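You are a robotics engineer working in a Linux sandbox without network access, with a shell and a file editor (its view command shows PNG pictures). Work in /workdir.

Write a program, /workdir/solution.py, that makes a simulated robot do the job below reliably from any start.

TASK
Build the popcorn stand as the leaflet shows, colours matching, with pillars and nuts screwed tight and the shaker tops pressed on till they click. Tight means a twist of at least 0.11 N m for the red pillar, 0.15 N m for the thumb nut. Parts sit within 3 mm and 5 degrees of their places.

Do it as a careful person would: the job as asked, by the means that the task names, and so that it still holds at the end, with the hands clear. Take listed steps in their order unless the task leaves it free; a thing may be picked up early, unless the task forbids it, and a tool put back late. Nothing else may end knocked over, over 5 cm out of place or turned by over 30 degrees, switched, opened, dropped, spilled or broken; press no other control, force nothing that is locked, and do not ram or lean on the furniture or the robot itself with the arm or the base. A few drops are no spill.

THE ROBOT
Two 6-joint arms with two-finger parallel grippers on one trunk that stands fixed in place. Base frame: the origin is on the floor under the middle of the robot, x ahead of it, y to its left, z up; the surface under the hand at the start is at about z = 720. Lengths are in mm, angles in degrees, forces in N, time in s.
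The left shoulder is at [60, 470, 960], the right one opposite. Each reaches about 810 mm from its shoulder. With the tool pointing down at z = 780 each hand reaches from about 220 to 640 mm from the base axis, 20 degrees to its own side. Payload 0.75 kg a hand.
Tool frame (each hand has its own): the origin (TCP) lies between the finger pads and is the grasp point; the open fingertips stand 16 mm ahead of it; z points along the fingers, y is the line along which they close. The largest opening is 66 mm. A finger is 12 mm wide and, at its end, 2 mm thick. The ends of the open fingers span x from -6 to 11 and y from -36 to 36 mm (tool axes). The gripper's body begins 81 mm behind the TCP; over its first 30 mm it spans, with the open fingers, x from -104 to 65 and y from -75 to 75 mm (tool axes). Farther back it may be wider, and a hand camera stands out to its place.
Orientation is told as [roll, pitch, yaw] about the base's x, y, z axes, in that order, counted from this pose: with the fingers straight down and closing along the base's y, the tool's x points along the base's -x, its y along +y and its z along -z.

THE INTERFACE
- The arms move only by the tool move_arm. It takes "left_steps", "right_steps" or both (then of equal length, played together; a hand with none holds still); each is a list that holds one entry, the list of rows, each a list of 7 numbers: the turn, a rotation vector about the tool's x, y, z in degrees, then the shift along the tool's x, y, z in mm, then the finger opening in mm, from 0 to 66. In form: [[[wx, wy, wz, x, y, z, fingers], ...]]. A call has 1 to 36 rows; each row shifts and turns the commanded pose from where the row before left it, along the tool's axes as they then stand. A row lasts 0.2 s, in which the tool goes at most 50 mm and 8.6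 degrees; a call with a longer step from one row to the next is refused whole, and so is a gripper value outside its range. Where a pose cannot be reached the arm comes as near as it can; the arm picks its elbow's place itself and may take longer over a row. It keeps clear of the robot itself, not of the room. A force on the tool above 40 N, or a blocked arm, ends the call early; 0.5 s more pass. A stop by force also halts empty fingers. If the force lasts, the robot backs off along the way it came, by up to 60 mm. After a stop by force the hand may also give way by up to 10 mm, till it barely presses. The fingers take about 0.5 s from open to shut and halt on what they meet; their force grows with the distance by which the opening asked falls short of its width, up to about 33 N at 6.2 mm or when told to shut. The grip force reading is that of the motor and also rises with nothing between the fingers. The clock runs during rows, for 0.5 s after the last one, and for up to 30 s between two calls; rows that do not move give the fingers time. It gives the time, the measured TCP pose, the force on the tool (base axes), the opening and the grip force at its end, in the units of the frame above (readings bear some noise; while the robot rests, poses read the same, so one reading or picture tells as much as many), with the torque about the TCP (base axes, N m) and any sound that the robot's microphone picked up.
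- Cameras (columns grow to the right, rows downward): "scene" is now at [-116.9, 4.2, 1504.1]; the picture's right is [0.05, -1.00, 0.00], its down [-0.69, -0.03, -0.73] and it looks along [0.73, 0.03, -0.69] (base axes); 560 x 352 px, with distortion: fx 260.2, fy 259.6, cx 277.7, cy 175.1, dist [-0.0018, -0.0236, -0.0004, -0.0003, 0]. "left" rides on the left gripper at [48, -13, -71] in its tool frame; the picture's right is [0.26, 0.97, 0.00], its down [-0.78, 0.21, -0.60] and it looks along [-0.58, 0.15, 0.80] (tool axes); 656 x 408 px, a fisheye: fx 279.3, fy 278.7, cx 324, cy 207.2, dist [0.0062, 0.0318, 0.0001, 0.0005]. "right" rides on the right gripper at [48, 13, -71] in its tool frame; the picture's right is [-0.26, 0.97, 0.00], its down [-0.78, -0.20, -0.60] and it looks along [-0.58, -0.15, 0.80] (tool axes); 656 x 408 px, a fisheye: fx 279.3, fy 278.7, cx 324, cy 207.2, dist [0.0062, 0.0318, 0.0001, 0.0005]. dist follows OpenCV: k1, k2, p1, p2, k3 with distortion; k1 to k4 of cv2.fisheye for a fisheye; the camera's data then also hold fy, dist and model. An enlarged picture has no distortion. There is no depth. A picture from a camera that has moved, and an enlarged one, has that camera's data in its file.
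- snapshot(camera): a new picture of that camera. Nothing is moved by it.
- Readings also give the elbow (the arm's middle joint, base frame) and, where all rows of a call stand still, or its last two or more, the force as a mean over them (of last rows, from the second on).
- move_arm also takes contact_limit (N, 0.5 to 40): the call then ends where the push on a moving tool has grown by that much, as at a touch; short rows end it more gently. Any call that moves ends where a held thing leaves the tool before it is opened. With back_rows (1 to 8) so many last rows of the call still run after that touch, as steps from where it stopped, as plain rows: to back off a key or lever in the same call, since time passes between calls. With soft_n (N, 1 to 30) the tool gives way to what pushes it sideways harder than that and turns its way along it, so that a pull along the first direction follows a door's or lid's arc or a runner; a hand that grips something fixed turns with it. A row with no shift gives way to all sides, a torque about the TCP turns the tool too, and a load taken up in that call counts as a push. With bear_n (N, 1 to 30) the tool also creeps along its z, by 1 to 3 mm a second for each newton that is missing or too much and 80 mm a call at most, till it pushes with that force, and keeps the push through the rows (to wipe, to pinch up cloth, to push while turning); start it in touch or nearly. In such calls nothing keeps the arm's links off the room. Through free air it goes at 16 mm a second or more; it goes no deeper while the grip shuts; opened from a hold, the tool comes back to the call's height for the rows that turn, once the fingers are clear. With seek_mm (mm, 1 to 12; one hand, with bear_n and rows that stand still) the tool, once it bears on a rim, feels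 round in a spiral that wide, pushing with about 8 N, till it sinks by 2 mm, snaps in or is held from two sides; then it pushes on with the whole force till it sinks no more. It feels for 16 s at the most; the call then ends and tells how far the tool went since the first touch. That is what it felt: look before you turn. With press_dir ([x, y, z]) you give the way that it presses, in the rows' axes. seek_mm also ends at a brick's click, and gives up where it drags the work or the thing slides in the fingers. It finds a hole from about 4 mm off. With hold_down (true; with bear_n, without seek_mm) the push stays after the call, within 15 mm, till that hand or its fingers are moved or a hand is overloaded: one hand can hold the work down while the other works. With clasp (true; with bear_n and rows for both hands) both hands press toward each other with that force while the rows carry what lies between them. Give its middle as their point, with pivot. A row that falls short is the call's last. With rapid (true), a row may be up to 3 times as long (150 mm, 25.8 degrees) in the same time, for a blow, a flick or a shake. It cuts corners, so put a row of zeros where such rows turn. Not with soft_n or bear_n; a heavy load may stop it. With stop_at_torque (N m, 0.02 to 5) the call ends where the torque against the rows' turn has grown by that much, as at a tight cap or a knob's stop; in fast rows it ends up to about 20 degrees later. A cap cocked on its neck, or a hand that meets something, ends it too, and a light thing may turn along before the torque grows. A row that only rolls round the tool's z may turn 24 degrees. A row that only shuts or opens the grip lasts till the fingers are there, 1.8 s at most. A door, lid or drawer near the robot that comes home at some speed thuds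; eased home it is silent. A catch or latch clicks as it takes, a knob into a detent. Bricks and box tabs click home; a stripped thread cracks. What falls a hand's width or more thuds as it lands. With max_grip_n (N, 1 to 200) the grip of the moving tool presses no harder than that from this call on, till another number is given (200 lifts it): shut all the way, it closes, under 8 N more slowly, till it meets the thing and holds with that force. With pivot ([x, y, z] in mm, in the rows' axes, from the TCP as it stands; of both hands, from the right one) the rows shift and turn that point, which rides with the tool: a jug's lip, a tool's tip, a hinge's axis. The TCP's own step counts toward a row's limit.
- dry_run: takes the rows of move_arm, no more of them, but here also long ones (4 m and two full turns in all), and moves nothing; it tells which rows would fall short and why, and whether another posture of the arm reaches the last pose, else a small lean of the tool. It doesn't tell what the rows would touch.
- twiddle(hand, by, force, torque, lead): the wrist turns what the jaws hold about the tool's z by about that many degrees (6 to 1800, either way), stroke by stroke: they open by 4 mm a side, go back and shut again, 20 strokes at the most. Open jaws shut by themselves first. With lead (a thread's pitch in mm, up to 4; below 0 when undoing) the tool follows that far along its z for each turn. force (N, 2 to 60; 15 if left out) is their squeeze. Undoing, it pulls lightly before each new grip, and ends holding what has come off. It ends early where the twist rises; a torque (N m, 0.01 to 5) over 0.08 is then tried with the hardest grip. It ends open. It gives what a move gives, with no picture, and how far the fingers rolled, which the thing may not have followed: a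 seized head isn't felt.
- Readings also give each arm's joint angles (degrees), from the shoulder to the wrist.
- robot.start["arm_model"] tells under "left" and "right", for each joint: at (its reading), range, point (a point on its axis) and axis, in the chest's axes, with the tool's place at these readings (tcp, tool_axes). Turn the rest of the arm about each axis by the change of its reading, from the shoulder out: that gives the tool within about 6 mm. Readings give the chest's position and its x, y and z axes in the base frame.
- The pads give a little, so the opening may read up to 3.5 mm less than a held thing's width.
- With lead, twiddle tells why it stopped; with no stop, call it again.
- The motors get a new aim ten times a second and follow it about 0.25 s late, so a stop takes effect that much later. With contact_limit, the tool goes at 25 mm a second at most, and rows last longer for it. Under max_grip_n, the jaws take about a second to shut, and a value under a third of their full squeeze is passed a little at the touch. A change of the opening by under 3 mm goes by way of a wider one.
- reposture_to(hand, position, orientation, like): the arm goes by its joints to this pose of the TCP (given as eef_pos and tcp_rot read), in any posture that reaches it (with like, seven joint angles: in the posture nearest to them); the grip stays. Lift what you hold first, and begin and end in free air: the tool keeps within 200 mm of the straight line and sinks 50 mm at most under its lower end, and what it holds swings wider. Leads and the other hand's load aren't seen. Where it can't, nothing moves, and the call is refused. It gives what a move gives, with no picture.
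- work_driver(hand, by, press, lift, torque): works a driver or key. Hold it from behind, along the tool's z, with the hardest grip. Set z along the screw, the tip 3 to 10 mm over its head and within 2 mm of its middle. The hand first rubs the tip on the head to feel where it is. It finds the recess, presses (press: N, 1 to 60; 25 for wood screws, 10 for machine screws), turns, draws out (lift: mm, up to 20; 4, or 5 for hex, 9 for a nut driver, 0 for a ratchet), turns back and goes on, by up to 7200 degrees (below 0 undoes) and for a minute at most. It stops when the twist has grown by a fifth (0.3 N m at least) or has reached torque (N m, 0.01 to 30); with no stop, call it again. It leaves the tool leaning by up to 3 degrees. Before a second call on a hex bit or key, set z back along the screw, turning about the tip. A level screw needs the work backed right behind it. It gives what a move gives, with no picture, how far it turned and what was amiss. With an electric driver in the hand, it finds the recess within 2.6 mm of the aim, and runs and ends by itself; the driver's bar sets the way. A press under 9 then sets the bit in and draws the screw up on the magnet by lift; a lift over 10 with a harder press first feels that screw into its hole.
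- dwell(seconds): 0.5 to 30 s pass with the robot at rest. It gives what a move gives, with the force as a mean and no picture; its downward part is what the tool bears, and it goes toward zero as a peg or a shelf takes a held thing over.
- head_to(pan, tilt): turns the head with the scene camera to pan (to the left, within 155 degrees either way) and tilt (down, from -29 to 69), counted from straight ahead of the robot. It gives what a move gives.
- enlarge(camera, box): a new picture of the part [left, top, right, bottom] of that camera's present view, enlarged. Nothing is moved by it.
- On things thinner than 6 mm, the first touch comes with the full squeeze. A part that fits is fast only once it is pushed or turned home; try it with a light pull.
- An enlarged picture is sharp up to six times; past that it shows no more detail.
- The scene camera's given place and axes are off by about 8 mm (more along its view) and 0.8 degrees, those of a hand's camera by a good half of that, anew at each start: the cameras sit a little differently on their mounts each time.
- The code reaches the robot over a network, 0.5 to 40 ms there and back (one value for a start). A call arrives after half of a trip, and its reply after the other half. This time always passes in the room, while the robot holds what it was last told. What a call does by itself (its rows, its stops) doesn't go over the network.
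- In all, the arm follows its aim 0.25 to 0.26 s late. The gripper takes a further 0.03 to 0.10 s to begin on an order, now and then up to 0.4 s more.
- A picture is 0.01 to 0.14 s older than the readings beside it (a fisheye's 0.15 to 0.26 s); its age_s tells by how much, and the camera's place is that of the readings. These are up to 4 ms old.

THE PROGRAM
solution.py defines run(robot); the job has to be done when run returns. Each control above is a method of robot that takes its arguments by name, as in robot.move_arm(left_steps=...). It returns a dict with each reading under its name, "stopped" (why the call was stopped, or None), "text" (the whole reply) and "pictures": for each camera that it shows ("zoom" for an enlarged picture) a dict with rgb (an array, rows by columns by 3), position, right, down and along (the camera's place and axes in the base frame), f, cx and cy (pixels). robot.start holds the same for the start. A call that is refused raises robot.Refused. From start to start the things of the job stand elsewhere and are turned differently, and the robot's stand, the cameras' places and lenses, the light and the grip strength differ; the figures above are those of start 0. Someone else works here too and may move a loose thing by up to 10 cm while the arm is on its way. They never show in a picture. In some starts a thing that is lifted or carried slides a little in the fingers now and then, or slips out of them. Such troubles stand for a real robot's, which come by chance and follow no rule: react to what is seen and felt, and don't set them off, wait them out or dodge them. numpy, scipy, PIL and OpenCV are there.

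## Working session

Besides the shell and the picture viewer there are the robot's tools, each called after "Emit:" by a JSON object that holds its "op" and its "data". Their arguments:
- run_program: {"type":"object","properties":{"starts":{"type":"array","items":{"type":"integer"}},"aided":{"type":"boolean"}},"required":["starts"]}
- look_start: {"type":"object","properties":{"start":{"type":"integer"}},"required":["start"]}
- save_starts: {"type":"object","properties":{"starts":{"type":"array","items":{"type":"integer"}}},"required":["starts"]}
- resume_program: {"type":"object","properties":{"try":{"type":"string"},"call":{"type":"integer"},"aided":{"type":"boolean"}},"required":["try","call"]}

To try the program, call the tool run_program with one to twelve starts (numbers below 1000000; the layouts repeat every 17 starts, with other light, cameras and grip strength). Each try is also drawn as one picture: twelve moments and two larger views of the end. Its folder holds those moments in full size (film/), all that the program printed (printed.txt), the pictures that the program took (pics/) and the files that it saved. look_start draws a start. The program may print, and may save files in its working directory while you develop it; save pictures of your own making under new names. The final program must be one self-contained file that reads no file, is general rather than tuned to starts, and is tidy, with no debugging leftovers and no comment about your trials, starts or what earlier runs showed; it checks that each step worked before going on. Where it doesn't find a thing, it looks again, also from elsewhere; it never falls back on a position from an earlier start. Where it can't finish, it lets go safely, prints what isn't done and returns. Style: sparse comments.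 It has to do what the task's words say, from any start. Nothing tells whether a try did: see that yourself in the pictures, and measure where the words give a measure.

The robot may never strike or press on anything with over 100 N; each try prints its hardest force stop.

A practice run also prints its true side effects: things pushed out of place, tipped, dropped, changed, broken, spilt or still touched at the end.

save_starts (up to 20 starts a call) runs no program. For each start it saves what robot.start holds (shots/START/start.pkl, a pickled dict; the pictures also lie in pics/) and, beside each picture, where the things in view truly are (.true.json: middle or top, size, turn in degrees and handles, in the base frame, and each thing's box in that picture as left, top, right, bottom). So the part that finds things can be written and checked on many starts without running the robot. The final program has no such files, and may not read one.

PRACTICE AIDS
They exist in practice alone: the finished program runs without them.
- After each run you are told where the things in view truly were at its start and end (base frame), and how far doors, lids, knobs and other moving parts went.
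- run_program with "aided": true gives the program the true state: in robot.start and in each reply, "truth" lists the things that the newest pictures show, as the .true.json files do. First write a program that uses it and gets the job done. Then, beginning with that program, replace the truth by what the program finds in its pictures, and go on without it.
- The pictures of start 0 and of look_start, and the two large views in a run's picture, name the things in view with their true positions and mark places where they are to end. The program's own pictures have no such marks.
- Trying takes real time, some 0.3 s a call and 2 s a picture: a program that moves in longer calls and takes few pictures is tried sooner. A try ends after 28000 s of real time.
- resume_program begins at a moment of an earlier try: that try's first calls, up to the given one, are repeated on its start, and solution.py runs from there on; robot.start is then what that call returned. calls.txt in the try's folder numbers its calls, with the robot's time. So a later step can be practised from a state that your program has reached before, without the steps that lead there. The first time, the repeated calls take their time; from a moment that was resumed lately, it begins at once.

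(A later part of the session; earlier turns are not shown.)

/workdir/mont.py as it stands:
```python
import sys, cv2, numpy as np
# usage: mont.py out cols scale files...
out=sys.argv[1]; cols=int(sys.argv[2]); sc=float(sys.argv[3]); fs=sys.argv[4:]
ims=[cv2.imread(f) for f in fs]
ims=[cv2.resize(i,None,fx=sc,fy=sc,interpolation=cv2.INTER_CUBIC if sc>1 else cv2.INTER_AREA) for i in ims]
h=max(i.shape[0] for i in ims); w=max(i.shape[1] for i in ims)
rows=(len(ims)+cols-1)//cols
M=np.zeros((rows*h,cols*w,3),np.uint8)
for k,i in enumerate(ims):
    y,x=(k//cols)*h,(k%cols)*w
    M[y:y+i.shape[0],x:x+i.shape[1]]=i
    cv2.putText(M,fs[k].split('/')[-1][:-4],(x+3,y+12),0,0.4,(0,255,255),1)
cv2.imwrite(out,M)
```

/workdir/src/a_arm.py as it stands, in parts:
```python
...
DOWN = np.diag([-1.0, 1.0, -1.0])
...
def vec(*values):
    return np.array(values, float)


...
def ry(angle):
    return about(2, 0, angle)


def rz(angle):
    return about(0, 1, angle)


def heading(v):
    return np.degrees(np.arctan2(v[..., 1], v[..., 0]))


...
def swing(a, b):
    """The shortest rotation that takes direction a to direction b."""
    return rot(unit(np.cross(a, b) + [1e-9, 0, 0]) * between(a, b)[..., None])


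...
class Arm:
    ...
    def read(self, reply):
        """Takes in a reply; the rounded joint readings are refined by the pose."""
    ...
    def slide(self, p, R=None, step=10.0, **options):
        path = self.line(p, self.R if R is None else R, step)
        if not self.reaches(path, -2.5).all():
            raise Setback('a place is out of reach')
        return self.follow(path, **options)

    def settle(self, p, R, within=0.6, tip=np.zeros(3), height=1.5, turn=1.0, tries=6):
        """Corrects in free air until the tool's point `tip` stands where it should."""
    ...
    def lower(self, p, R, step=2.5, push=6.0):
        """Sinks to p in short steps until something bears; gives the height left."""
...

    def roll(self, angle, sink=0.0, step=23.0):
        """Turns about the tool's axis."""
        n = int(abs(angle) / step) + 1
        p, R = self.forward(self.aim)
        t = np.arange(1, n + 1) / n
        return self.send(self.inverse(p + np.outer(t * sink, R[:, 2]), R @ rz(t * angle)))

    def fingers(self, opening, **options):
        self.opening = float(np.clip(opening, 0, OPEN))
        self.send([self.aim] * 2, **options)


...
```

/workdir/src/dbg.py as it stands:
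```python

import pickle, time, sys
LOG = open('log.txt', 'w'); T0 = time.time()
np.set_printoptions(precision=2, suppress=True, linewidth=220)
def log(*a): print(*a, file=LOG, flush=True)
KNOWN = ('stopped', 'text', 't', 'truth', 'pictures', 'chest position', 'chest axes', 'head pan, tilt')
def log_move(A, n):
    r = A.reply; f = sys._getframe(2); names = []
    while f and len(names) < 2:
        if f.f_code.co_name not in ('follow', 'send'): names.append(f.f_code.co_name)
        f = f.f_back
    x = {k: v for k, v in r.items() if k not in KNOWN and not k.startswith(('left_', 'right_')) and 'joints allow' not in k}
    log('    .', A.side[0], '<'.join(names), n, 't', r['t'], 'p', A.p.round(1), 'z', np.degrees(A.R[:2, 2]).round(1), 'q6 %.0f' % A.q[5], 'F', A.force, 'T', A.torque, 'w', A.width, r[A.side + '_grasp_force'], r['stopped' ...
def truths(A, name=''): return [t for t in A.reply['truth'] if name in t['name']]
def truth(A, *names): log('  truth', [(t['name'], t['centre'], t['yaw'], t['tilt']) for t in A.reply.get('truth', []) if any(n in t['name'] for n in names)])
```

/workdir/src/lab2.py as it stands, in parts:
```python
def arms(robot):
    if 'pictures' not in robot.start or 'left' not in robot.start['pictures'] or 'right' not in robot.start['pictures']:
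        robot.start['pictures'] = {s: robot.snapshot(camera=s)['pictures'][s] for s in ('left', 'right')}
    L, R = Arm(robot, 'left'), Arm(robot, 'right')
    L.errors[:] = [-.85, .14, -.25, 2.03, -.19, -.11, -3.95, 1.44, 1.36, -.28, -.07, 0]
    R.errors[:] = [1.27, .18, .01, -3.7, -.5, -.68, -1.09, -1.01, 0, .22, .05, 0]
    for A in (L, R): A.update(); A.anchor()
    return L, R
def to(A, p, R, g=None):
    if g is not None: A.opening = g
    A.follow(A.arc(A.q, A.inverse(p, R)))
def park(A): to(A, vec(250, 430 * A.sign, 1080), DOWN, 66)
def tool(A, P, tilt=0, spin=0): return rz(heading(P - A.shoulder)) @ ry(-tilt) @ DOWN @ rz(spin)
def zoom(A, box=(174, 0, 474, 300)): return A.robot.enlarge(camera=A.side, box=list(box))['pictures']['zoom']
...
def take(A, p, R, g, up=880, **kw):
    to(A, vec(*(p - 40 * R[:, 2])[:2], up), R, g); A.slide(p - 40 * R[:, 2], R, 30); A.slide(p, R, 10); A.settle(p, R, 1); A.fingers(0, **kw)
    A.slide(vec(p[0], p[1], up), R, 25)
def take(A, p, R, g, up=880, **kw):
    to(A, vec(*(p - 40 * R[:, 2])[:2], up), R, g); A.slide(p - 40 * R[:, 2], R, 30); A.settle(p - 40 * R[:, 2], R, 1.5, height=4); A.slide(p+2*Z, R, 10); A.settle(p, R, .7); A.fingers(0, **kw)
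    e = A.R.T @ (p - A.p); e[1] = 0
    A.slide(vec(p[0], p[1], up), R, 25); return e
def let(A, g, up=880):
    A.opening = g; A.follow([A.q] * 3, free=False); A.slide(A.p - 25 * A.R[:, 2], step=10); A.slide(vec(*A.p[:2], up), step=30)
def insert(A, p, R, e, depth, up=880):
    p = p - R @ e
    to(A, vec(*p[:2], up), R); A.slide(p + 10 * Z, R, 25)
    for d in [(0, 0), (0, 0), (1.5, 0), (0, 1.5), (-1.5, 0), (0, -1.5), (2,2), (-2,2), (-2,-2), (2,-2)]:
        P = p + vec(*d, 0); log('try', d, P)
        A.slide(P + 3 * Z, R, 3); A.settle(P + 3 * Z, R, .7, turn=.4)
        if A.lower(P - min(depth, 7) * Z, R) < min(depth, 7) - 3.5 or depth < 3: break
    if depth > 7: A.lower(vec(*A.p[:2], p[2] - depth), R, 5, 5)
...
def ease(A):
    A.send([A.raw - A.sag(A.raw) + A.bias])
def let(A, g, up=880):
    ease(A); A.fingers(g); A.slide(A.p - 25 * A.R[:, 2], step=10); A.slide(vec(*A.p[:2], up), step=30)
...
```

```bash
cd /workdir; d=$(ls -d runs/* | tail -1); grep -E "try|TIGHT|lower|wall|stopped|roll|do$|'tub rack" $d/log.txt | sed -E 's/ +/ /g; s/ t [0-9.]+//; s/<[a-z]+//' | cut -c1-110; grep -n dwell $d/calls.txt
```

```text
 truth [('popcorn stand base', [326.0, -15.0, 736.0], -90.0, 0), ('tub rack', [558.0, 295.0, 749.0], -90.0, 0)
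try (0, 0) [349.94 17.49 818.98]
 . l lower 1 p [349.7 18.1 817.9] z [-0.1 0.2] q6 -57 F [-5.3 8.9 2.2] T [0.26 0.14 0.03] w 10.8 31.5 
 . l lower 1 p [349.8 17.6 814.5] z [-0. 0.2] q6 -57 F [ 2.5 -2.1 2. ] T [ 0.18 0.03 -0.11] w 10.8 32.3 
 . l lower 1 p [350. 18.2 811.7] z [-0.1 0.2] q6 -57 F [ 0.7 -0.4 2.3] T [ 0.25 0.03 -0.12] w 10.8 32.0 
 . l lower 1 p [350.3 18.5 806.8] z [-0.2 0.2] q6 -57 F [ 1.1 -1.6 2.6] T [ 0.23 0.04 -0.05] w 10.8 31.6 
 . l lower 1 p [350.3 18.4 801.9] z [-0.1 0.1] q6 -57 F [1.2 0.3 2.9] T [ 0.07 0.15 -0.02] w 10.8 32.1 
 . l lower 1 p [350.4 18.1 801.1] z [-0. 0.1] q6 -57 F [-1.4 3.5 7.3] T [0.04 0.13 0.02] w 10.8 32.3 
 . l lower 1 p [350.5 18.1 801. ] z [-0. 0.1] q6 -57 F [-2.7 5.5 7.8] T [ 0.17 0.18 -0.02] w 10.8 31.8 
 . l lower 1 p [350.5 18. 801. ] z [-0. 0.] q6 -57 F [-5.9 10.3 8.7] T [ 0.06 0.07 -0.01] w 10.8 32.4 
 . l lower 1 p [350.6 17.9 801. ] z [-0. 0.] q6 -57 F [-4.5 8.6 12.3] T [ 0.16 0.02 -0.06] w 10.8 32.3 
 truth [('tub rack', [356.0, -15.0, 788.0], -90.0, 0)]
 truth [('popcorn stand base', [326.0, -15.0, 736.0], -90.0, 0), ('tub rack', [356.0, -16.0, 788.0], -90.0, 1)
try (0, 0) [348.98 102.76 822.66]
 . l lower 1 p [349.8 103.1 822.4] z [ 0.1 -0.2] q6 0 F [ 0.5 -0.7 2.7] T [0.11 0.17 0.07] w 23.6 32.3 
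 . l lower 1 p [350.1 102.7 821.5] z [ 0.1 -0.1] q6 -0 F [-3. 4.8 4. ] T [0.15 0.2 0.03] w 23.6 31.8 
 . l lower 1 p [350.2 102.2 820.9] z [ 0.3 -0.3] q6 0 F [ 1.2 -0.5 10.3] T [0.2 0.17 0.02] w 23.6 31.6 
 . l lower 1 p [349.2 103.6 818.4] z [0. 0.] q6 0 F [ 2.4 -1.6 7.3] T [ 0.01 -0.03 0. ] w 23.6 32.1 
 . l lower 1 p [349.3 103.5 818.4] z [ 0. -0.] q6 0 F [-1.7 2.2 11.2] T [ 0.19 0.15 -0.03] w 23.6 32.2 
 . l lower 1 p [349.5 103.5 818.3] z [ 0.1 -0. ] q6 0 F [-0.6 1.3 16.1] T [0.14 0.2 0. ] w 23.6 31.9 
 . l roll 7 p [349.1 103.9 816.6] z [ 0.1 -0.1] q6 160 F [-2.5 3.6 13.5] T [ 0.16 0.02 -0.04] w 22.6 31.7 
 . l roll 15 p [349.7 103.1 816.6] z [ 0.3 -0.4] q6 -165 F [ 0.4 -0.3 -0.4] T [ 0. -0.03 0.02] w 35.6 0.1 
 . l roll 7 p [349. 104. 816.] z [-0.1 0.1] q6 -6 F [-8. 10. 6.4] T [-0.2 -0.04 0.04] w 22.6 31.7 
 . l roll 7 p [350.3 103.1 815.7] z [-0. -0.1] q6 155 F [-3.5 4.7 7. ] T [0.24 0.07 0.01] w 22.4 32.5 
 . l roll 14 p [351.2 103.1 815.2] z [ 0.2 -0.3] q6 -165 F [ 0.8 -1. -1.1] T [-0.13 -0.07 0.04] w 36.4 0.1 
 . l roll 7 p [349.9 104.1 814.6] z [-0.1 0.1] q6 -6 F [-8.2 10.2 8.9] T [-0.15 -0.06 0.04] w 22.6 31.6 
 . l roll 2 p [350.7 104.5 814.4] z [0.1 0.2] q6 39 F [-6.7 10.1 5.7] T [-0.17 -0.02 0.09] w 22.4 32.3 
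 . l roll 2 p [351.7 104.2 814.5] z [0.2 0.1] q6 84 F [-5.4 6.4 5.7] T [ 0.22 0.07 -0.03] w 22.4 31.8 
 . l roll 2 p [352. 103.1 814.1] z [ 0.2 -0.1] q6 129 F [-4.5 6. 7.1] T [0.14 0.19 0. ] w 22.4 32.2 
 . l roll 2 p [351.6 102.2 814.1] z [ 0.3 -0.1] q6 168 F [-5.3 7.1 5.6] T [-0.04 0.07 -0.03] w 22.4 32.2 
 . l roll 15 p [352.7 101.2 814.1] z [ 0.6 -0.5] q6 -165 F [ 3.1 -4.6 -0.7] T [0.17 0.1 0.04] w 36.4 0.0 
 . l roll 2 p [349.9 99.5 813. ] z [-0.3 -0. ] q6 -120 F [-8.3 9.4 9.3] T [-0.15 -0.27 0.04] w 22.6 32.0 
 . l roll 2 p [349.4 100.7 812.7] z [-0.5 0.3] q6 -76 F [-7.5 7.7 12.7] T [-0.17 -0.12 0.06] w 22.6 32.1 
 . l roll 2 p [352.1 102.5 812.7] z [-0.4 0.2] q6 -31 F [-5.9 6.6 11.5] T [-0.04 -0.05 0.12] w 22.6 31.6 
 . l roll 2 p [353.4 103.8 812.7] z [-0.4 0.3] q6 -7 F [-7.6 9. 11.1] T [-0.08 -0.21 0.04] w 22.6 32.3 
 . l roll 2 p [356.4 105.3 812.6] z [-0.1 0.2] q6 38 F [-1.8 5.4 10.9] T [0.22 0.22 0.02] w 22.6 32.0 
 . l roll 2 p [359.3 104.6 812.5] z [ 0.4 -0.1] q6 83 F [-3.6 6.6 5.3] T [0.21 0.08 0. ] w 22.6 31.5 
 . l roll 2 p [359.9 102.5 812.3] z [ 0.6 -0.5] q6 127 F [0.3 1.8 3.6] T [ 0.45 0.13 -0.06] w 22.6 32.1 
 . l roll 2 p [358.3 99.9 812.3] z [ 0.6 -0.8] q6 168 F [0.6 0. 2.6] T [0.14 0.1 0.02] w 22.6 31.9 
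 . l roll 15 p [359.4 100.6 811.1] z [ 0.8 -0.9] q6 -165 F [-1.6 0.2 0.3] T [-0.03 0.05 0.06] w 36.6 0.1 
 . l roll 2 p [356.7 99.1 810.7] z [-0.2 -0.1] q6 -121 F [-6.5 4.3 7.3] T [-0.11 -0.01 0.09] w 22.2 31.7 
 . l roll 2 p [356.2 100. 810.5] z [-0.4 0.2] q6 -76 F [-6. 6.7 11.2] T [0.12 0.12 0.07] w 22.2 32.0 
 . l roll 2 p [358.4 101.9 810. ] z [-0.4 0.3] q6 -31 F [-7.5 8.6 10.2] T [-0.01 0.08 0.11] w 22.0 32.2 
 . l roll 2 p [360.8 103.7 809.8] z [-0.3 0.4] q6 15 F [-8.9 12.5 10.1] T [-0.04 -0.08 0.03] w 22.0 32.0 
 . l roll 2 p [363.8 103.9 809.7] z [0.1 0.1] q6 60 F [-2.6 5.8 6.6] T [ 0.29 0.17 -0.04] w 22.0 32.3 
 . l roll 2 p [364.8 102.9 809.5] z [ 0.3 -0.2] q6 105 F [-0.1 3. 3. ] T [0.23 0.06 0.02] w 22.0 33.1 
 . l roll 2 p [364.4 100.3 809.5] z [ 0.6 -0.6] q6 149 F [1.1 0.6 3.2] T [0.03 0.03 0.03] w 22.0 31.6 
 . l roll 14 p [363.1 100.6 808.2] z [ 0.6 -0.6] q6 -165 F [-1.3 1.1 -0.3] T [0.15 0.14 0.02] w 36.0 0.1 
 . l roll 2 p [364.2 99. 803.3] z [-0. 0.] q6 -120 F [-6.3 7.4 1.4] T [-0.13 -0.09 0. ] w 0.0 24.3 
 . l roll 2 p [364.6 98.4 803.4] z [ 0. -0.] q6 -75 F [-2.8 3.3 1.2] T [-0.1 -0.05 0.01] w 0.0 23.9 
 . l roll 2 p [365.3 98.9 803.2] z [0.2 0.1] q6 -30 F [-5.9 7. 0.7] T [-0.13 -0.15 -0.01] w 0.0 24.6 
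 . l roll 2 p [365.1 98.2 803.1] z [ 0.2 -0.1] q6 15 F [-2.3 2.5 1.2] T [-0.03 -0.03 0.02] w 0.0 24.2 
 . l roll 2 p [365. 99.3 803.2] z [0.1 0.3] q6 60 F [-4.1 4.1 0.5] T [-0.07 -0.13 0.01] w 0.0 24.2 
 . l roll 2 p [365.2 98.6 803.2] z [0.1 0.1] q6 105 F [-3.3 4.8 1.4] T [-0.08 -0.05 0.05] w 0.0 23.8 
 . l roll 2 p [365.3 98.1 803. ] z [ 0.1 -0. ] q6 150 F [-2.6 3. 1.7] T [-0.14 -0.11 0.02] w 0.0 23.7 
 . l roll 14 p [364.8 98.5 801.7] z [ 0.2 -0.1] q6 -165 F [0.1 1.2 2. ] T [ 0.06 0.08 -0.01] w 36.0 0.0 
 . l roll 2 p [365.7 98.8 796.5] z [-0.1 0. ] q6 -120 F [-7.3 6.8 1.5] T [-0.11 -0.1 -0.06] w 0.0 25.0 
 . l roll 2 p [365.9 98.4 796.3] z [-0.1 -0.1] q6 -75 F [-4.7 5.4 2.9] T [-0.1 -0.01 0. ] w 0.0 25.1 
 . l roll 2 p [366.1 98.7 796.2] z [-0.1 -0. ] q6 -30 F [-5.3 6. 1.5] T [-0.14 -0.04 0.03] w 0.0 25.4 
 . l roll 2 p [366.4 98.5 796. ] z [-0.1 -0.1] q6 15 F [-2.3 2.7 1.6] T [-0.02 0.01 0.07] w 0.0 24.4 
 . l roll 2 p [366.5 98.7 795.9] z [-0.1 -0. ] q6 60 F [-5.1 5.6 1.4] T [-0.14 -0.05 0.04] w 0.0 25.2 
 . l roll 2 p [366.1 98.5 795.3] z [-0.2 -0.1] q6 105 F [-1.6 2.3 1.9] T [0.13 0.14 0.06] w 0.0 24.8 
 . l roll 2 p [366.9 98.4 795.1] z [ 0. -0.1] q6 150 F [-1.3 1.4 1.6] T [ 0.06 0.12 -0.02] w 0.0 24.9 
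 . l roll 14 p [368.9 97.1 794.5] z [ 0.5 -0.7] q6 -165 F [-1.8 0.9 1.1] T [-0.07 0.01 0.02] w 36.0 0.0 
 . l roll 2 p [369.7 97.7 789.9] z [0.3 0.1] q6 -121 F [-4.4 5.1 2.6] T [ 0.07 -0.02 -0.01] w 0.0 25.3 
 . l roll 2 p [369.5 96.7 790. ] z [ 0.2 -0.2] q6 -76 F [-1.9 1.7 1.9] T [-0.1 -0.07 0.04] w 0.0 25.2 
 . l roll 2 p [370. 97. 790.] z [ 0.3 -0.1] q6 -31 F [0.3 0.9 0.9] T [0.13 0.08 0.04] w 0.0 25.6 
 . l roll 2 p [369.8 97.8 789.8] z [0.2 0.1] q6 14 F [-2.7 4.1 2.1] T [ 0. -0.01 0.01] w 0.0 24.6 
 . l roll 2 p [369.9 96.9 789.3] z [ 0.3 -0.1] q6 59 F [-2.4 3. 1.8] T [-0.1 -0.04 0.03] w 0.0 25.6 
 . l roll 2 p [369.7 97.5 789.2] z [0.2 0.1] q6 104 F [-2.7 3.7 2.4] T [ 0.04 -0.03 -0.05] w 0.0 24.7 
 . l roll 2 p [370.1 96.8 789.2] z [ 0.3 -0.1] q6 149 F [-0.6 0. 1.1] T [ 0.05 0.09 -0.01] w 0.0 25.6 
 . l roll 14 p [370.8 95.7 788.2] z [ 0.6 -0.4] q6 -165 F [-1.4 1.9 0.2] T [-0.15 -0.15 0. ] w 36.0 0.0 
undo
 . l roll 1 p [371.2 95.3 782.2] z [ 0.1 -0.1] q6 -168 F [-6.6 6.3 2.4] T [-0.13 -0.05 0.03] w 0.0 25.0 
 . l roll 1 p [371.8 95.9 782.1] z [-0.1 -0.1] q6 -170 F [-2.3 1.6 1.6] T [ 0.17 0.08 -0.09] w 0.0 25.2 
 . l roll 1 p [371.6 96. 782.5] z [-0.2 -0. ] q6 -174 F [-3.8 4.7 1.5] T [0. 0.08 0.05] w 0.0 25.2 
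 . l roll 1 p [374. 95.9 782.5] z [-0.3 -0.6] q6 -176 F [-3.6 4.8 2. ] T [-0.08 -0.18 -0.02] w 0.0 25.1 
 . l roll 1 p [373.9 95.9 782.5] z [-0.4 -0.7] q6 -176 F [-4.5 4.3 1.7] T [-0.08 -0.13 -0.08] w 0.0 25.0 {'lef
 . l roll 1 p [374.8 96.5 782.4] z [-0.7 -1. ] q6 -176 F [-1.9 3. 1.4] T [-0.09 -0.12 -0.06] w 0.0 25.4 
 . l roll 1 p [375.8 96.9 782. ] z [-0.8 -1.3] q6 -175 F [ 2.3 -3.5 2. ] T [ 0.15 0.12 -0.06] w 0.0 25.1 
 . l roll 1 p [377. 98.1 782.1] z [-1.2 -1.6] q6 -175 F [ 0.5 -1.2 0.4] T [-0.01 -0.09 -0.02] w 0.0 25.3 
redo
 . l roll 1 p [377. 99.5 781.9] z [-1.5 -1.6] q6 -172 F [-2.9 1.2 0.3] T [-0.14 -0.09 0.05] w 0.0 24.8 
 . l roll 1 p [376.8 99.4 781.8] z [-1.6 -1.6] q6 -168 F [ 0.6 -0.6 1. ] T [0.07 0.15 0.02] w 0.0 24.9 
 . l roll 1 p [377.1 99.1 781.8] z [-1.5 -1.7] q6 -163 F [-0.8 0.2 1.1] T [0.04 0.11 0. ] w 0.0 25.2 
 . l roll 1 p [377.4 98.8 781.6] z [-1.4 -1.8] q6 -160 F [ 0.2 -0.4 0.9] T [-0.06 -0.01 0.05] w 0.0 24.9 
 . l roll 1 p [377.2 99.1 781.6] z [-1.5 -1.8] q6 -156 F [-0.2 -0.3 0.8] T [0.09 0.03 0.03] w 0.0 24.4 
 . l roll 1 p [377.4 99.5 781.8] z [-1.5 -1.7] q6 -152 F [0.2 0.3 2.1] T [ 0.18 0.07 -0.05] w 0.0 25.2 
 . l roll 1 p [377.4 99.2 781.7] z [-1.5 -1.7] q6 -147 F [-4.6 4.3 2.6] T [-0.04 0.08 0.08] w 0.0 25.3 
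 . l roll 1 p [377.2 99.5 781.4] z [-1.6 -1.6] q6 -144 F [-5.4 5.8 1.9] T [-0.14 -0.07 0.06] w 0.0 24.9 
 . l roll 1 p [377.5 99.2 781.2] z [-1.5 -1.7] q6 -140 F [-0.7 0.3 1.2] T [ 0.11 0.12 -0.01] w 0.0 25.1 
 . l roll 1 p [377.5 99.1 781.2] z [-1.5 -1.7] q6 -135 F [ 0.5 -0.5 0.3] T [0.1 0.11 0. ] w 0.0 24.4 
 . l roll 1 p [377.2 99.5 780.4] z [-1.5 -1.7] q6 -132 F [-0.2 0.8 0.3] T [-0.13 -0.06 0.02] w 0.0 25.2 
 . l roll 1 p [376.8 100. 780.4] z [-1.7 -1.6] q6 -128 F [-0.2 0.1 0.1] T [0. 0.05 0.02] w 0.0 24.7 
 . l roll 1 p [377.1 99.8 780.4] z [-1.6 -1.6] q6 -124 F [-0.8 0.3 0.1] T [-0.05 -0.03 0.04] w 0.0 24.7 
 . l roll 1 p [377.1 99.8 780.3] z [-1.5 -1.7] q6 -120 F [-0.7 -0.1 -0.2] T [-0.02 0.02 0.02] w 0.0 25.0 
 truth [('popcorn stand base', [359.0, -61.0, 736.0], -106.0, 0), ('tub rack', [388.0, -70.0, 788.0], -106.0, 
 truth [('popcorn stand base', [359.0, -61.0, 736.0], -106.0, 0), ('tub rack', [388.0, -70.0, 788.0], -106.0, 
try (0, 0) [354.92 49.91 764.2 ]
 . l lower 1 p [351.9 49.8 770.4] z [-0.2 -0.9] q6 -47 F [-3.6 6.7 1. ] T [-0.12 -0.16 -0.02] w 0.0 25.3 
 . l lower 1 p [351.8 50.7 769.8] z [-0.4 -0.7] q6 -47 F [-5. 7.4 2.9] T [-0.11 -0.01 0.02] w 0.0 24.9 
 . l lower 1 p [351.5 50.9 768.5] z [-0.5 -0.5] q6 -47 F [-4.4 5.4 1.8] T [-0.16 -0.07 0.06] w 0.0 24.7 
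 . l lower 1 p [351. 51.7 765.9] z [-0.6 -0.3] q6 -48 F [-4. 6.2 2.2] T [0.02 0.06 0.04] w 0.0 24.9 
 . l lower 1 p [351.2 51. 765. ] z [-0.5 -0.4] q6 -48 F [-2.1 3.2 3. ] T [ 0.14 0.14 -0.01] w 0.0 25.1 
 truth [('popcorn stand base', [359.0, -61.0, 736.0], -106.0, 0), ('tub rack', [388.0, -70.0, 788.0], -106.0, 
 truth [('popcorn stand base', [359.0, -61.0, 736.0], -106.0, 0), ('tub rack', [388.0, -70.0, 788.0], -106.0, 
33:33 53.7 s dwell
39:39 56.4 s dwell
102:102 141.9 s dwell
132:132 176.5 s dwell
195:195 263.3 s dwell
201:201 266.0 s dwell
234:234 299.8 s dwell
371:371 451.5 s dwell
390:390 470.0 s dwell
411:411 491.5 s dwell
413:413 492.6 s dwell
```

```bash
cd /workdir
cat >> src/lab2.py <<'E'
def screw(A, g=36):
    total = 0
    for k in range(12):
        q6 = A.q[5]; a = 135 - q6
        ok = A.roll(a, a / 360, stop_at_torque=.12); total += A.q[5] - q6
        if not ok or A.torque[2] > .15: log('TIGHT', total); return
        p = A.p.copy(); R = swing(A.R[:, 2], -Z) @ A.R @ rz(-270)
        ease(A); A.fingers(g); A.roll(-270); A.settle(p, R, .6, height=.8); A.fingers(0); truth(A, 'nut')
E
sed -i 's/def roll(self, angle, sink=0.0, step=23.0):/def roll(self, angle, sink=0.0, step=23.0, **options):/; s/R @ rz(t \* angle)))/R @ rz(t * angle)), **options)/' src/a_arm.py
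cat src/a_arm.py src/dbg.py src/lab2.py - > solution.py <<'E'
def run(robot):
    L,R=arms(robot)
    def on(x,y,z):
        robot.snapshot(camera='scene');L.read(robot.dwell(seconds=.5));truth(L,'nut','sign','rack')
        ps=sorted([vec(*t['centre']) for t in truths(L,'pillar')],key=lambda p:p[1]);on.yaw=heading(ps[0]-ps[1])
        return vec(*((ps[0]+ps[1])/2)[:2],z)+rz(on.yaw)@vec(x,y,0)
    S=on(-119,0,802.5+18)
    e=take(L,vec(457,280,747),DOWN,45);zoom(L);insert(L,S,tool(L,S),e,6);zoom(L);screw(L);zoom(L)
    log('more')
    for i in range(8): L.roll(3)
    log('undo')
    for i in range(8): L.roll(-3)
    log('redo')
    for i in range(10): L.roll(4)
    let(L,50);park(L);on(0,0,0)
    log('wall',time.time()-T0)
E
```

```text
(no output)
```

Emit:
{"op": "resume_program", "data": {"try": "021_start12", "call": 234, "aided": true}}

```text
start 12: the program ran to its end; ended at 482 s after 172 calls; force stops 0; side effects: none; picture: runs/022_start12/film.png
truly, at the start (base frame, mm): popcorn stand base middle [445.0, -16.0, 736.0], turned 94.0 degrees; tub rack middle [558.0, 295.0, 749.0], turned -90.0 degrees; popcorn sign middle [658.0, 295.0, 775.0], turned -90.0 degrees; blue striped popcorn tub middle [777.0, -424.0, 763.0], turned -16.0 degrees; salt shaker middle [310.0, -255.0, 753.0], turned -116.0 degrees; yellow striped popcorn tub middle [582.0, -223.0, 772.0], turned -117.0 degrees; cheese shaker middle [605.0, -351.0, 762.0], turned 120.0 degrees; red striped popcorn tub middle [741.0, -245.0, 745.0], turned -73.0 degrees; chilli shaker middle [480.0, -235.0, 762.0], turned 17.0 degrees; red pillar middle [479.0, 480.0, 751.0], turned -58.0 degrees; thumb nut middle [364.0, 230.0, 730.0], turned 168.0 degrees; red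 pillar middle [398.0, 464.0, 751.0], turned -27.0 degrees; thumb nut middle [457.0, 280.0, 739.0], turned 32.0 degrees; blue shaker top middle [396.0, -195.0, 733.0], turned 75.0 degrees; yellow shaker top middle [626.0, -110.0, 728.0], turned -12.0 degrees; red shaker top middle [297.0, -353.0, 728.0], turned -35.0 degrees
truly, at the end (base frame, mm): popcorn stand base middle [329.0, -14.0, 736.0], turned -92.0 degrees; tub rack middle [359.0, -15.0, 788.0], turned -92.0 degrees; popcorn sign middle [658.0, 295.0, 775.0], turned -90.0 degrees; blue striped popcorn tub middle [777.0, -424.0, 763.0], turned -16.0 degrees; salt shaker middle [310.0, -255.0, 753.0], turned -116.0 degrees; yellow striped popcorn tub middle [582.0, -223.0, 772.0], turned -117.0 degrees; cheese shaker middle [605.0, -351.0, 762.0], turned 120.0 degrees; red striped popcorn tub middle [741.0, -245.0, 745.0], turned -73.0 degrees; chilli shaker middle [480.0, -235.0, 762.0], turned 17.0 degrees; red pillar middle [347.0, -134.0, 771.0], turned 178.0 degrees; thumb nut middle [364.0, 230.0, 730.0], turned 168.0 degrees; red pillar middle [356.0, 104.0, 771.0], turned -84.0 degrees; thumb nut middle [356.0, 104.0, 802.0], turned -62.0 degrees; blue shaker top middle [396.0, -195.0, 733.0], turned 75.0 degrees; yellow shaker top middle [626.0, -110.0, 728.0], turned -12.0 degrees; red shaker top middle [297.0, -353.0, 728.0], turned -35.0 degrees
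```

```bash
cd /workdir; d=$(ls -d runs/* | tail -1); grep -E "try|TIGHT|wall|stopped|roll|do$|more|truth" $d/log.txt | grep -v "w 3[56]" | sed -E 's/ +/ /g; s/ t [0-9.]+//; s/<[a-z]+//; s/ F \[[^]]*\]//;s/thumb nut//g' | cut -c1-200; grep -n dwell $d/calls.txt | tail -1
```

```text
 truth [('tub rack', [356.0, -16.0, 788.0], -90.0, 1), ('popcorn sign', [658.0, 295.0, 775.0], -90.0, 2), ('', [364.0, 230.0, 730.0], 168.0, 0), ('', [457.0, 280.0, 739.0], 32.0, 0)]
try (0, 0) [348.3 103.61 820.6 ]
try (0, 0) [348.3 103.61 820.6 ]
try (1.5, 0) [349.8 103.61 820.6 ]
try (0, 1.5) [348.3 105.11 820.6 ]
try (-1.5, 0) [346.8 103.61 820.6 ]
try (0, -1.5) [348.3 102.11 820.6 ]
try (2, 2) [350.3 105.61 820.6 ]
try (-2, 2) [346.3 105.61 820.6 ]
 . l roll 6 p [351.7 103.8 815.4] z [ 0.9 -1. ] q6 134 T [0.08 0.08 0.02] w 22.4 31.5 
 truth [('', [364.0, 230.0, 730.0], 168.0, 0), ('', [351.0, 104.0, 808.0], -163.0, 0)]
 . l roll 12 p [354.7 103.9 815.1] z [ 0.3 -0.1] q6 134 T [-0.15 -0.17 0. ] w 22.4 31.8 
 truth [('', [364.0, 230.0, 730.0], 168.0, 0), ('', [354.0, 103.0, 807.0], -72.0, 0)]
 . l roll 12 p [354.5 103.6 815.1] z [ 0.3 -0.1] q6 134 T [0.29 0.29 0.01] w 22.4 31.8 
 truth [('', [364.0, 230.0, 730.0], 168.0, 0), ('', [354.0, 104.0, 807.0], 18.0, 0)]
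 . l roll 12 p [355. 103.5 814.9] z [ 0.3 -0.1] q6 134 T [0.1 0.2 0.1] w 22.4 32.1 
 truth [('', [364.0, 230.0, 730.0], 168.0, 0), ('', [355.0, 103.0, 806.0], 108.0, 0)]
 . l roll 12 p [354. 104.4 814.1] z [0.3 0.1] q6 135 T [-0.31 0.04 0.09] w 22.4 31.8 
 truth [('', [364.0, 230.0, 730.0], 168.0, 0), ('', [354.0, 104.0, 805.0], -163.0, 0)]
 . l roll 12 p [353.9 105. 813.2] z [0.3 0.1] q6 134 T [-0.05 0.21 0.04] w 22.4 32.1 
 truth [('', [364.0, 230.0, 730.0], 168.0, 0), ('', [354.0, 105.0, 804.0], -72.0, 0)]
 . l roll 12 p [353.8 104.9 812.4] z [0.3 0. ] q6 135 T [-0.23 -0.03 0.07] w 22.4 32.3 
 truth [('', [364.0, 230.0, 730.0], 168.0, 0), ('', [353.0, 105.0, 803.0], 18.0, 0)]
 . l roll 12 p [353.4 105. 811.2] z [0.4 0.1] q6 134 T [-0.06 0.05 0.01] w 22.4 31.5 
 truth [('', [364.0, 230.0, 730.0], 168.0, 0), ('', [353.0, 105.0, 802.0], 108.0, 0)]
 . l roll 12 p [353.5 104.8 810.7] z [0.5 0.1] q6 14 T [ 0.05 0.23 -0.15] w 22.4 32.6 stopped in row 8 (left hand): the torque grew by the amount asked; the commanded pose is now the measured one {'st
TIGHT 2174.7825431428946
more
 . l roll 1 p [353.5 105.3 810.5] z [0.4 0.1] q6 15 T [0.09 0.17 0.25] w 22.4 32.5 
 . l roll 1 p [353.5 105.3 810.4] z [0.4 0.1] q6 18 T [0.02 0.11 0.21] w 22.4 31.8 
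 . l roll 1 p [353.5 105.2 810.4] z [0.4 0.1] q6 20 T [-0.08 -0.03 0.27] w 22.4 31.9 
 . l roll 1 p [353.5 105.3 810.4] z [0.4 0.1] q6 23 T [-0.05 0.03 0.28] w 22.4 32.6 
 . l roll 1 p [353.5 105.3 810.4] z [0.3 0.1] q6 26 T [-0.07 -0.02 0.28] w 22.4 31.9 
 . l roll 1 p [353.5 105.3 810.4] z [0.3 0.1] q6 29 T [0.09 0.12 0.32] w 22.4 32.0 
 . l roll 1 p [353.5 105.3 810.4] z [0.4 0.1] q6 32 T [0.02 0.06 0.37] w 22.4 31.9 
 . l roll 1 p [353.5 105.4 810.4] z [0.3 0.1] q6 34 T [-0.08 0. 0.35] w 22.4 32.2 
undo
 . l roll 1 p [353.5 105.4 810.4] z [0.3 0.1] q6 34 T [0.03 0.15 0.05] w 22.4 32.2 
 . l roll 1 p [353.4 105.2 810.4] z [0.4 0.1] q6 33 T [ 0.12 0.29 -0.24] w 22.4 32.1 
 . l roll 1 p [353. 105.1 810.5] z [0.4 0.2] q6 31 T [-0.08 -0.09 -0.33] w 22.4 32.5 
 . l roll 1 p [352.6 105.1 810.5] z [0.3 0.3] q6 28 T [-0.09 -0.1 -0.32] w 22.4 32.0 
 . l roll 1 p [352.6 105.1 810.4] z [0.4 0.3] q6 24 T [ 0.08 0.33 -0.25] w 22.4 32.2 
 . l roll 1 p [352.2 105.3 810.5] z [0.3 0.4] q6 21 T [-0.07 -0.21 -0.26] w 22.4 32.3 
 . l roll 1 p [352.1 105.3 810.4] z [0.3 0.4] q6 18 T [ 0.01 0.22 -0.19] w 22.4 31.9 
 . l roll 1 p [352.2 105.3 810.4] z [0.3 0.4] q6 14 T [-0.05 0.15 -0.17] w 22.4 32.4 
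redo
 . l roll 1 p [352.3 105.2 810.4] z [0.2 0.3] q6 16 T [0.22 0. 0.2 ] w 22.4 31.4 
 . l roll 1 p [352.3 105.3 810.4] z [0.1 0.3] q6 19 T [-0.14 -0.16 0.26] w 22.4 31.9 
 . l roll 1 p [352.3 105.3 810.4] z [0.1 0.3] q6 23 T [-0.07 -0.08 0.28] w 22.4 32.3 
 . l roll 1 p [352.4 105.3 810.4] z [0.1 0.2] q6 27 T [-0.01 -0.01 0.31] w 22.4 32.1 
 . l roll 1 p [352.8 105.5 810.5] z [0.1 0.3] q6 31 T [-0.15 -0.08 0.34] w 22.4 31.8 
 . l roll 1 p [353.2 105.8 810.5] z [0.1 0.3] q6 35 T [-0.12 0.01 0.38] w 22.4 32.0 
 . l roll 1 p [353.3 106. 810.5] z [0.1 0.3] q6 39 T [-0.16 0.01 0.31] w 22.6 31.9 
 . l roll 1 p [354.4 106.6 810.5] z [0.1 0.2] q6 43 T [-0.15 -0.01 0.35] w 22.8 32.3 
 . l roll 1 p [355.1 107.3 810.4] z [0.1 0.3] q6 47 T [-0.2 0. 0.36] w 23.2 32.6 
 . l roll 1 p [356.7 107.3 810.5] z [0.5 0.3] q6 51 T [0.13 0.33 0.33] w 23.4 32.2 
 truth [('tub rack', [359.0, -15.0, 788.0], -92.0, 0), ('popcorn sign', [658.0, 295.0, 775.0], -90.0, 2), ('', [364.0, 230.0, 730.0], 168.0, 0), ('', [356.0, 104.0, 802.0], -62.0, 0)]
wall 210.12205839157104
406:406 481.7 s dwell
```

```bash
cd /workdir
cat src/a_arm.py src/dbg.py src/lab2.py - > solution.py <<'E'
def run(robot):
    L,R=arms(robot)
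    def on(x,y,z):
        robot.snapshot(camera='scene');L.read(robot.dwell(seconds=.5));truth(L,'sign','rack','yellow str','salt','red shaker')
        ps=sorted([vec(*t['centre']) for t in truths(L,'pillar')],key=lambda p:p[1]);on.yaw=heading(ps[0]-ps[1])
        return vec(*((ps[0]+ps[1])/2)[:2],z)+rz(on.yaw)@vec(x,y,0)
    def snap(A): robot.snapshot(camera=A.side)
    try:
        S=on(0,42,792.5+38);T=ry(-50)@DOWN
        e=take(L,vec(658,295,767)-5*T[:,2],T,66,870);truth(L,'sign');snap(L)
        T=rz(on.yaw+90)@T;S=S-5*T[:,2]
        to(L,vec(*S[:2],870),T);L.slide(S+4*Z,T,10);L.settle(S+4*Z,T);snap(L);truth(L,'sign');log(S+5*T[:,2])
        insert(L,S,T,e,21,850);snap(L);truth(L,'sign');ease(L);L.fingers(66);L.slide(L.p-45*T[:,2],T);park(L)
    except Exception as x: log(x)
    S=on(0,0,792.5+80)
    e=take(R,vec(582,-223,809),DOWN,66,920,max_grip_n=10);truth(R,'yellow str');snap(R)
    insert(R,S,DOWN,e,53,920);snap(R);truth(R,'yellow str');let(R,66,920);park(R)
    S=on(-66,-73,740+40)
    e=take(R,vec(310,-255,760),DOWN,56,880,max_grip_n=200);truth(R,'salt');snap(R)
    insert(R,S,DOWN,e,14);snap(R);truth(R,'salt');let(R,50,900);park(R)
    S=on(0,0,0);S=vec(*truths(L,'salt')[0]['centre'])+(33+18)*Z
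    e=take(R,vec(297,-353,738),DOWN,56);snap(R)
    insert(R,S,DOWN,e,2);snap(R);truth(R,'red shaker')
    log('press');R.lower(R.p-20*Z,DOWN,push=16);truth(R,'red shaker');snap(R);let(R,50,840)
    R.fingers(0);R.slide(S,DOWN);log('press2');R.lower(S-20*Z,DOWN,push=16);truth(R,'red shaker');R.slide(S+60*Z);park(R);on(0,0,0)
    log('wall',time.time()-T0)
E
```

```text
(no output)
```

Emit:
{"op": "resume_program", "data": {"try": "022_start12", "call": 406, "aided": true}}

```text
start 12: the program ran to its end; ended at 727 s after 270 calls; force stops 0; side effects: none; picture: runs/023_start12/film.png
truly, at the start (base frame, mm): popcorn stand base middle [445.0, -16.0, 736.0], turned 94.0 degrees; tub rack middle [558.0, 295.0, 749.0], turned -90.0 degrees; popcorn sign middle [658.0, 295.0, 775.0], turned -90.0 degrees; blue striped popcorn tub middle [777.0, -424.0, 763.0], turned -16.0 degrees; salt shaker middle [310.0, -255.0, 753.0], turned -116.0 degrees; yellow striped popcorn tub middle [582.0, -223.0, 772.0], turned -117.0 degrees; cheese shaker middle [605.0, -351.0, 762.0], turned 120.0 degrees; red striped popcorn tub middle [741.0, -245.0, 745.0], turned -73.0 degrees; chilli shaker middle [480.0, -235.0, 762.0], turned 17.0 degrees; red pillar middle [479.0, 480.0, 751.0], turned -58.0 degrees; thumb nut middle [364.0, 230.0, 730.0], turned 168.0 degrees; red pillar middle [398.0, 464.0, 751.0], turned -27.0 degrees; thumb nut middle [457.0, 280.0, 739.0], turned 32.0 degrees; blue shaker top middle [396.0, -195.0, 733.0], turned 75.0 degrees; yellow shaker top middle [626.0, -110.0, 728.0], turned -12.0 degrees; red shaker top middle [297.0, -353.0, 728.0], turned -35.0 degrees
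truly, at the end (base frame, mm): popcorn stand base middle [330.0, -14.0, 736.0], turned -92.0 degrees; tub rack middle [359.0, -15.0, 788.0], turned -92.0 degrees; popcorn sign middle [396.0, -16.0, 820.0], turned -92.0 degrees; blue striped popcorn tub middle [777.0, -424.0, 763.0], turned -16.0 degrees; salt shaker middle [279.0, 54.0, 765.0], turned -121.0 degrees; yellow striped popcorn tub middle [362.0, -12.0, 832.0], turned -72.0 degrees; cheese shaker middle [605.0, -351.0, 762.0], turned 120.0 degrees; red striped popcorn tub middle [741.0, -245.0, 745.0], turned -73.0 degrees; chilli shaker middle [480.0, -235.0, 762.0], turned 17.0 degrees; red pillar middle [347.0, -134.0, 771.0], turned 178.0 degrees; thumb nut middle [364.0, 230.0, 730.0], turned 168.0 degrees; red pillar middle [356.0, 104.0, 771.0], turned -84.0 degrees; thumb nut middle [356.0, 104.0, 802.0], turned -62.0 degrees; blue shaker top middle [396.0, -195.0, 733.0], turned 75.0 degrees; yellow shaker top middle [626.0, -110.0, 728.0], turned -12.0 degrees; red shaker top middle [279.0, 54.0, 796.0], turned -41.0 degrees
```

```bash
cd /workdir; d=$(ls -d runs/* | tail -1); grep -vE "settle|slide|to<|ease" $d/log.txt | sed -E 's/ +/ /g; s/ t [0-9.]+//; s/<[a-z]+//; s/ T \[[^]]*\]//;s/ q6 [-0-9]+//; s/\.0,/,/g' | awk '/try/{n++} /truth/{n=0} n<3||/try/' | cut -c1-260; grep -n dwell $d/calls.txt | tail -1; python mont.py v/a.png 3 .75 $(ls $d/pics/*_left.png $d/pics/*_right.png | sort | tail -n +3)
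```

```text
 truth [('tub rack', [359, -15, 788.0], -92, 0), ('popcorn sign', [658, 295, 775.0], -90, 2), ('salt shaker', [310, -255, 753.0], -116, 0), ('yellow striped popcorn tub', [582, -223, 772.0], -117, 0), ('red shaker top', [297, -353, 728.0], -35, 0)]
 . l fingers 2 p [654.2 295.2 771.4] z [43.7 -0.3] F [-5.2 2.6 3.2] w 58.8 32.2 
 truth [('popcorn sign', [662, 297, 871.0], -90, 2)]
 truth [('popcorn sign', [398, -17, 840.0], -92, 3)]
[393.47 -16.59 830.5 ]
try (0, 0) [389.68 -16.44 834.89]
 . l lower 1 p [390.1 -17.2 837.1] z [43.9 -1.8] F [ 0.1 -2.3 2.9] w 58.8 31.8 
 . l lower 1 p [389.8 -16.6 835. ] z [43.9 -1.7] F [-0.4 4.2 4.3] w 58.8 32.4 
 . l lower 1 p [389.8 -16.7 835. ] z [43.9 -1.7] F [-2.6 6.9 6.8] w 58.8 32.7 
 . l lower 1 p [390.1 -17.1 834.9] z [44.1 -1.8] F [-4.8 7.1 9.4] w 58.8 32.2 
try (0, 0) [389.68 -16.44 834.89]
 . l lower 1 p [389.1 -18.5 838.2] z [43.9 -2.3] F [-1.1 5.3 1.8] w 58.8 32.3 
 . l lower 1 p [389.2 -17.5 835.3] z [43.8 -2. ] F [-2.9 6.4 2.1] w 58.8 32.6 
 . l lower 1 p [389.4 -17.5 835.1] z [43.8 -2. ] F [-3.2 5.4 3.3] w 58.8 32.2 
 . l lower 1 p [390.2 -18.5 834.9] z [44. -2.1] F [-4.5 10.4 7.9] w 58.8 32.2 
try (1.5, 0) [391.18 -16.44 834.89]
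try (0, 1.5) [389.68 -14.94 834.89]
try (-1.5, 0) [388.18 -16.44 834.89]
try (0, -1.5) [389.68 -17.94 834.89]
try (2, 2) [391.68 -14.44 834.89]
try (-2, 2) [387.68 -14.44 834.89]
 truth [('popcorn sign', [394, -17, 820.0], -92, 2)]
 . l fingers 2 p [385.9 -16.5 817. ] z [43.8 -1.2] F [-1.2 2.5 -0.6] w 66.0 0.2 
 truth [('tub rack', [359, -15, 788.0], -92, 0), ('popcorn sign', [396, -16, 820.0], -92, 6), ('salt shaker', [310, -255, 753.0], -116, 0), ('yellow striped popcorn tub', [582, -223, 772.0], -117, 0), ('red shaker top', [297, -353, 728.0], -35, 0)]
 . r fingers 2 p [ 580.5 -224.1 804.5] z [-0.4 -0.6] F [-10.5 -4.5 0.9] w 54.0 8.2 
 truth [('yellow striped popcorn tub', [585, -223, 884.0], -117, 1)]
try (0, 0) [350.03 -15. 868.03]
 . r lower 1 p [351.1 -14.1 870.3] z [-0.1 0.1] F [ 9.2 13.1 -1.7] w 52.4 7.7 
 . r lower 1 p [350.4 -15.2 867. ] z [-0.1 0.1] F [ 9.6 13.2 -0.8] w 52.4 8.3 
 . r lower 1 p [350. -15.4 864.8] z [-0. 0.1] F [-1. -1.7 0.4] w 52.4 8.2 
 . r lower 1 p [351. -14. 864.9] z [0.2 0.6] F [-4.3 -5.4 1.8] w 52.2 8.7 
 . r lower 1 p [350.1 -14.9 861.4] z [-0.1 0.1] F [-0.8 -0.8 2.3] w 52.2 8.1 
 . r lower 1 p [351. -13.5 860.8] z [0.2 0.5] F [ 1.2 -0.1 3.5] w 52.2 7.6 
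 . r lower 1 p [349.5 -15.3 856.8] z [-0.1 0.1] F [1.7 1.8 2.9] w 52.2 8.0 
 truth [('yellow striped popcorn tub', [376, -12, 881.0], -78, 115)]
 . r fingers 2 p [350.7 -15.3 857.4] z [-0.2 0.4] F [-2.8 -3.7 -2.8] w 66.0 0.0 
 truth [('tub rack', [359, -15, 788.0], -92, 0), ('popcorn sign', [397, -16, 820.0], -92, 6), ('salt shaker', [310, -255, 753.0], -116, 0), ('yellow striped popcorn tub', [362, -12, 832.0], -72, 153), ('red shaker top', [297, -353, 728.0], -35, 0)]
 . r fingers 2 p [ 310.1 -254.6 760.3] z [-0.2 0.2] F [ 2.6 1.6 -0.1] w 36.4 32.2 
 truth [('salt shaker', [314, -251, 873.0], -117, 1)]
try (0, 0) [281.16 53.71 780.3 ]
 . r lower 1 p [281.4 53.6 781.8] z [-0.1 0.3] F [ 4.5 10. 6.6] w 36.4 31.7 
 . r lower 1 p [281.3 53.6 781.8] z [0. 0.3] F [ -6.2 -13.6 5.3] w 36.4 31.9 
 . r lower 1 p [281.6 54. 781.8] z [0.1 0.4] F [-1.3 -2.8 8. ] w 36.4 32.0 
try (0, 0) [281.16 53.71 780.3 ]
 . r lower 1 p [281.6 54.3 781.8] z [0.1 0.2] F [2.2 5.5 8.6] w 36.4 32.1 
 . r lower 1 p [281.9 54.4 781.9] z [0.2 0.3] F [ 3.4 8.1 10.1] w 36.4 32.0 
 . r lower 1 p [281.9 54.6 781.9] z [0.2 0.4] F [ 1.2 1.8 10.2] w 36.4 31.8 
try (1.5, 0) [282.66 53.71 780.3 ]
try (0, 1.5) [281.16 55.21 780.3 ]
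try (-1.5, 0) [279.66 53.71 780.3 ]
try (0, -1.5) [281.16 52.21 780.3 ]
try (2, 2) [283.16 55.71 780.3 ]
try (-2, 2) [279.16 55.71 780.3 ]
try (-2, -2) [279.16 51.71 780.3 ]
 truth [('salt shaker', [280, 54, 765.0], -116, 0)]
 . r fingers 2 p [278.4 53. 774.5] z [0. 0.1] F [ 3.2 8.9 -1.8] w 50.4 0.0 
 truth [('tub rack', [359, -15, 788.0], -92, 0), ('popcorn sign', [396, -16, 820.0], -92, 6), ('salt shaker', [279, 53, 765.0], -116, 0), ('yellow striped popcorn tub', [362, -12, 832.0], -72, 153), ('red shaker top', [297, -353, 728.0], -35, 0)]
 . r fingers 2 p [ 299.5 -352.2 737.8] z [0.4 0.3] F [-1.3 0. 4. ] w 36.8 32.2 
try (0, 0) [281.44 53. 815.81]
 . r lower 1 p [281.8 53.6 817.9] z [-0.1 0.2] F [-2.5 -5.8 6.1] w 36.8 32.3 
 . r lower 1 p [282.4 53.7 817.2] z [0. 0.2] F [2.7 6.4 9.1] w 36.8 31.8 
 . r lower 1 p [282.4 53.6 816.8] z [0.1 0.2] F [0.8 2.5 8.4] w 36.8 31.8 
 truth [('red shaker top', [283, 55, 805.0], -35, 4)]
press
 . r lower 1 p [282.7 53.5 816.9] z [0.1 0.2] F [-1.8 -6.1 4. ] w 36.8 32.0 
 . r lower 1 p [282.9 54.2 816.8] z [0. 0.] F [ -5.4 -12.8 4.3] w 36.8 32.2 
 . r lower 1 p [283.5 53.4 813.6] z [0. 0.] F [ 5.6 10.4 9. ] w 37.0 31.7 
 . r lower 1 p [281.6 52.6 810.1] z [-0.1 -0.1] F [-0.2 0. 6.7] w 36.8 31.9 
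 . r lower 1 p [282.8 54.2 810.4] z [-0. 0.1] F [ -5.5 -11.4 5.5] w 36.8 31.6 
 . r lower 1 p [282.1 54.4 808.2] z [0.3 0.2] F [3.5 8.1 9. ] w 36.8 32.1 
 . r lower 1 p [280.7 53.8 806.2] z [ 0. -0.] F [-4.5 -6.4 7.6] w 36.2 32.1 {'heard': 'snap'}
 . r lower 1 p [280.2 54.1 805.9] z [-0.1 -0.1] F [-0.4 1.3 13.6] w 36.2 32.0 
 . r lower 1 p [280.2 54.2 805.4] z [-0. 0.1] F [ 2.2 5.6 15.2] w 36.0 32.6 
 . r lower 1 p [280.1 54. 805.4] z [0. 0.] F [ -5.8 -10.8 13.7] w 36.0 32.1 
 . r lower 1 p [280.3 54. 805.2] z [ 0.1 -0. ] F [-4.5 -7.9 16.5] w 36.0 31.2 
 . r lower 1 p [280.2 54.2 805.1] z [0.1 0. ] F [ 0.8 5. 19.9] w 36.0 32.2 
 truth [('red shaker top', [280, 55, 796.0], -41, 1)]
 . r fingers 2 p [281.7 53.5 806.1] z [0.1 0. ] F [ 0.7 0.8 -0.3] w 49.8 0.1 
 . r fingers 2 p [282.8 56.1 844.7] z [ 0.1 -0. ] F [ 1. 0.2 -2.3] w 0.0 25.2 
press2
 . r lower 1 p [281.3 54.4 821.9] z [0.2 0.3] F [ 4.4 8.9 -1.1] w 0.0 24.2 
 . r lower 1 p [280.8 54.2 821.8] z [0.1 0.5] F [ 5.9 11.2 4.9] w 0.0 24.4 
 . r lower 1 p [280.8 54. 821.7] z [0.1 0.5] F [3.3 7.9 9.1] w 0.0 24.4 
 . r lower 1 p [280.4 53.6 821.7] z [0.3 0.3] F [ 1.8 2.3 11.2] w 0.0 24.2 
 . r lower 1 p [280.4 53.6 821.7] z [0.3 0.3] F [ 0.9 0.9 11.4] w 0.0 24.2 
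 . r lower 1 p [280.3 53.4 821.8] z [0.1 0.4] F [ 4.6 10.2 14.8] w 0.0 24.3 
 . r lower 1 p [280.3 53.5 821.7] z [0.2 0.4] F [ 4.8 9.8 17.1] w 0.0 25.2 
 truth [('red shaker top', [279, 53, 796.0], -41, 0)]
 truth [('tub rack', [359, -15, 788.0], -92, 0), ('popcorn sign', [396, -16, 820.0], -92, 6), ('salt shaker', [279, 54, 765.0], -121, 0), ('yellow striped popcorn tub', [362, -12, 832.0], -72, 153), ('red shaker top', [279, 54, 796.0], -41, 0)]
wall 441.2489881515503
676:676 727.3 s dwell
```

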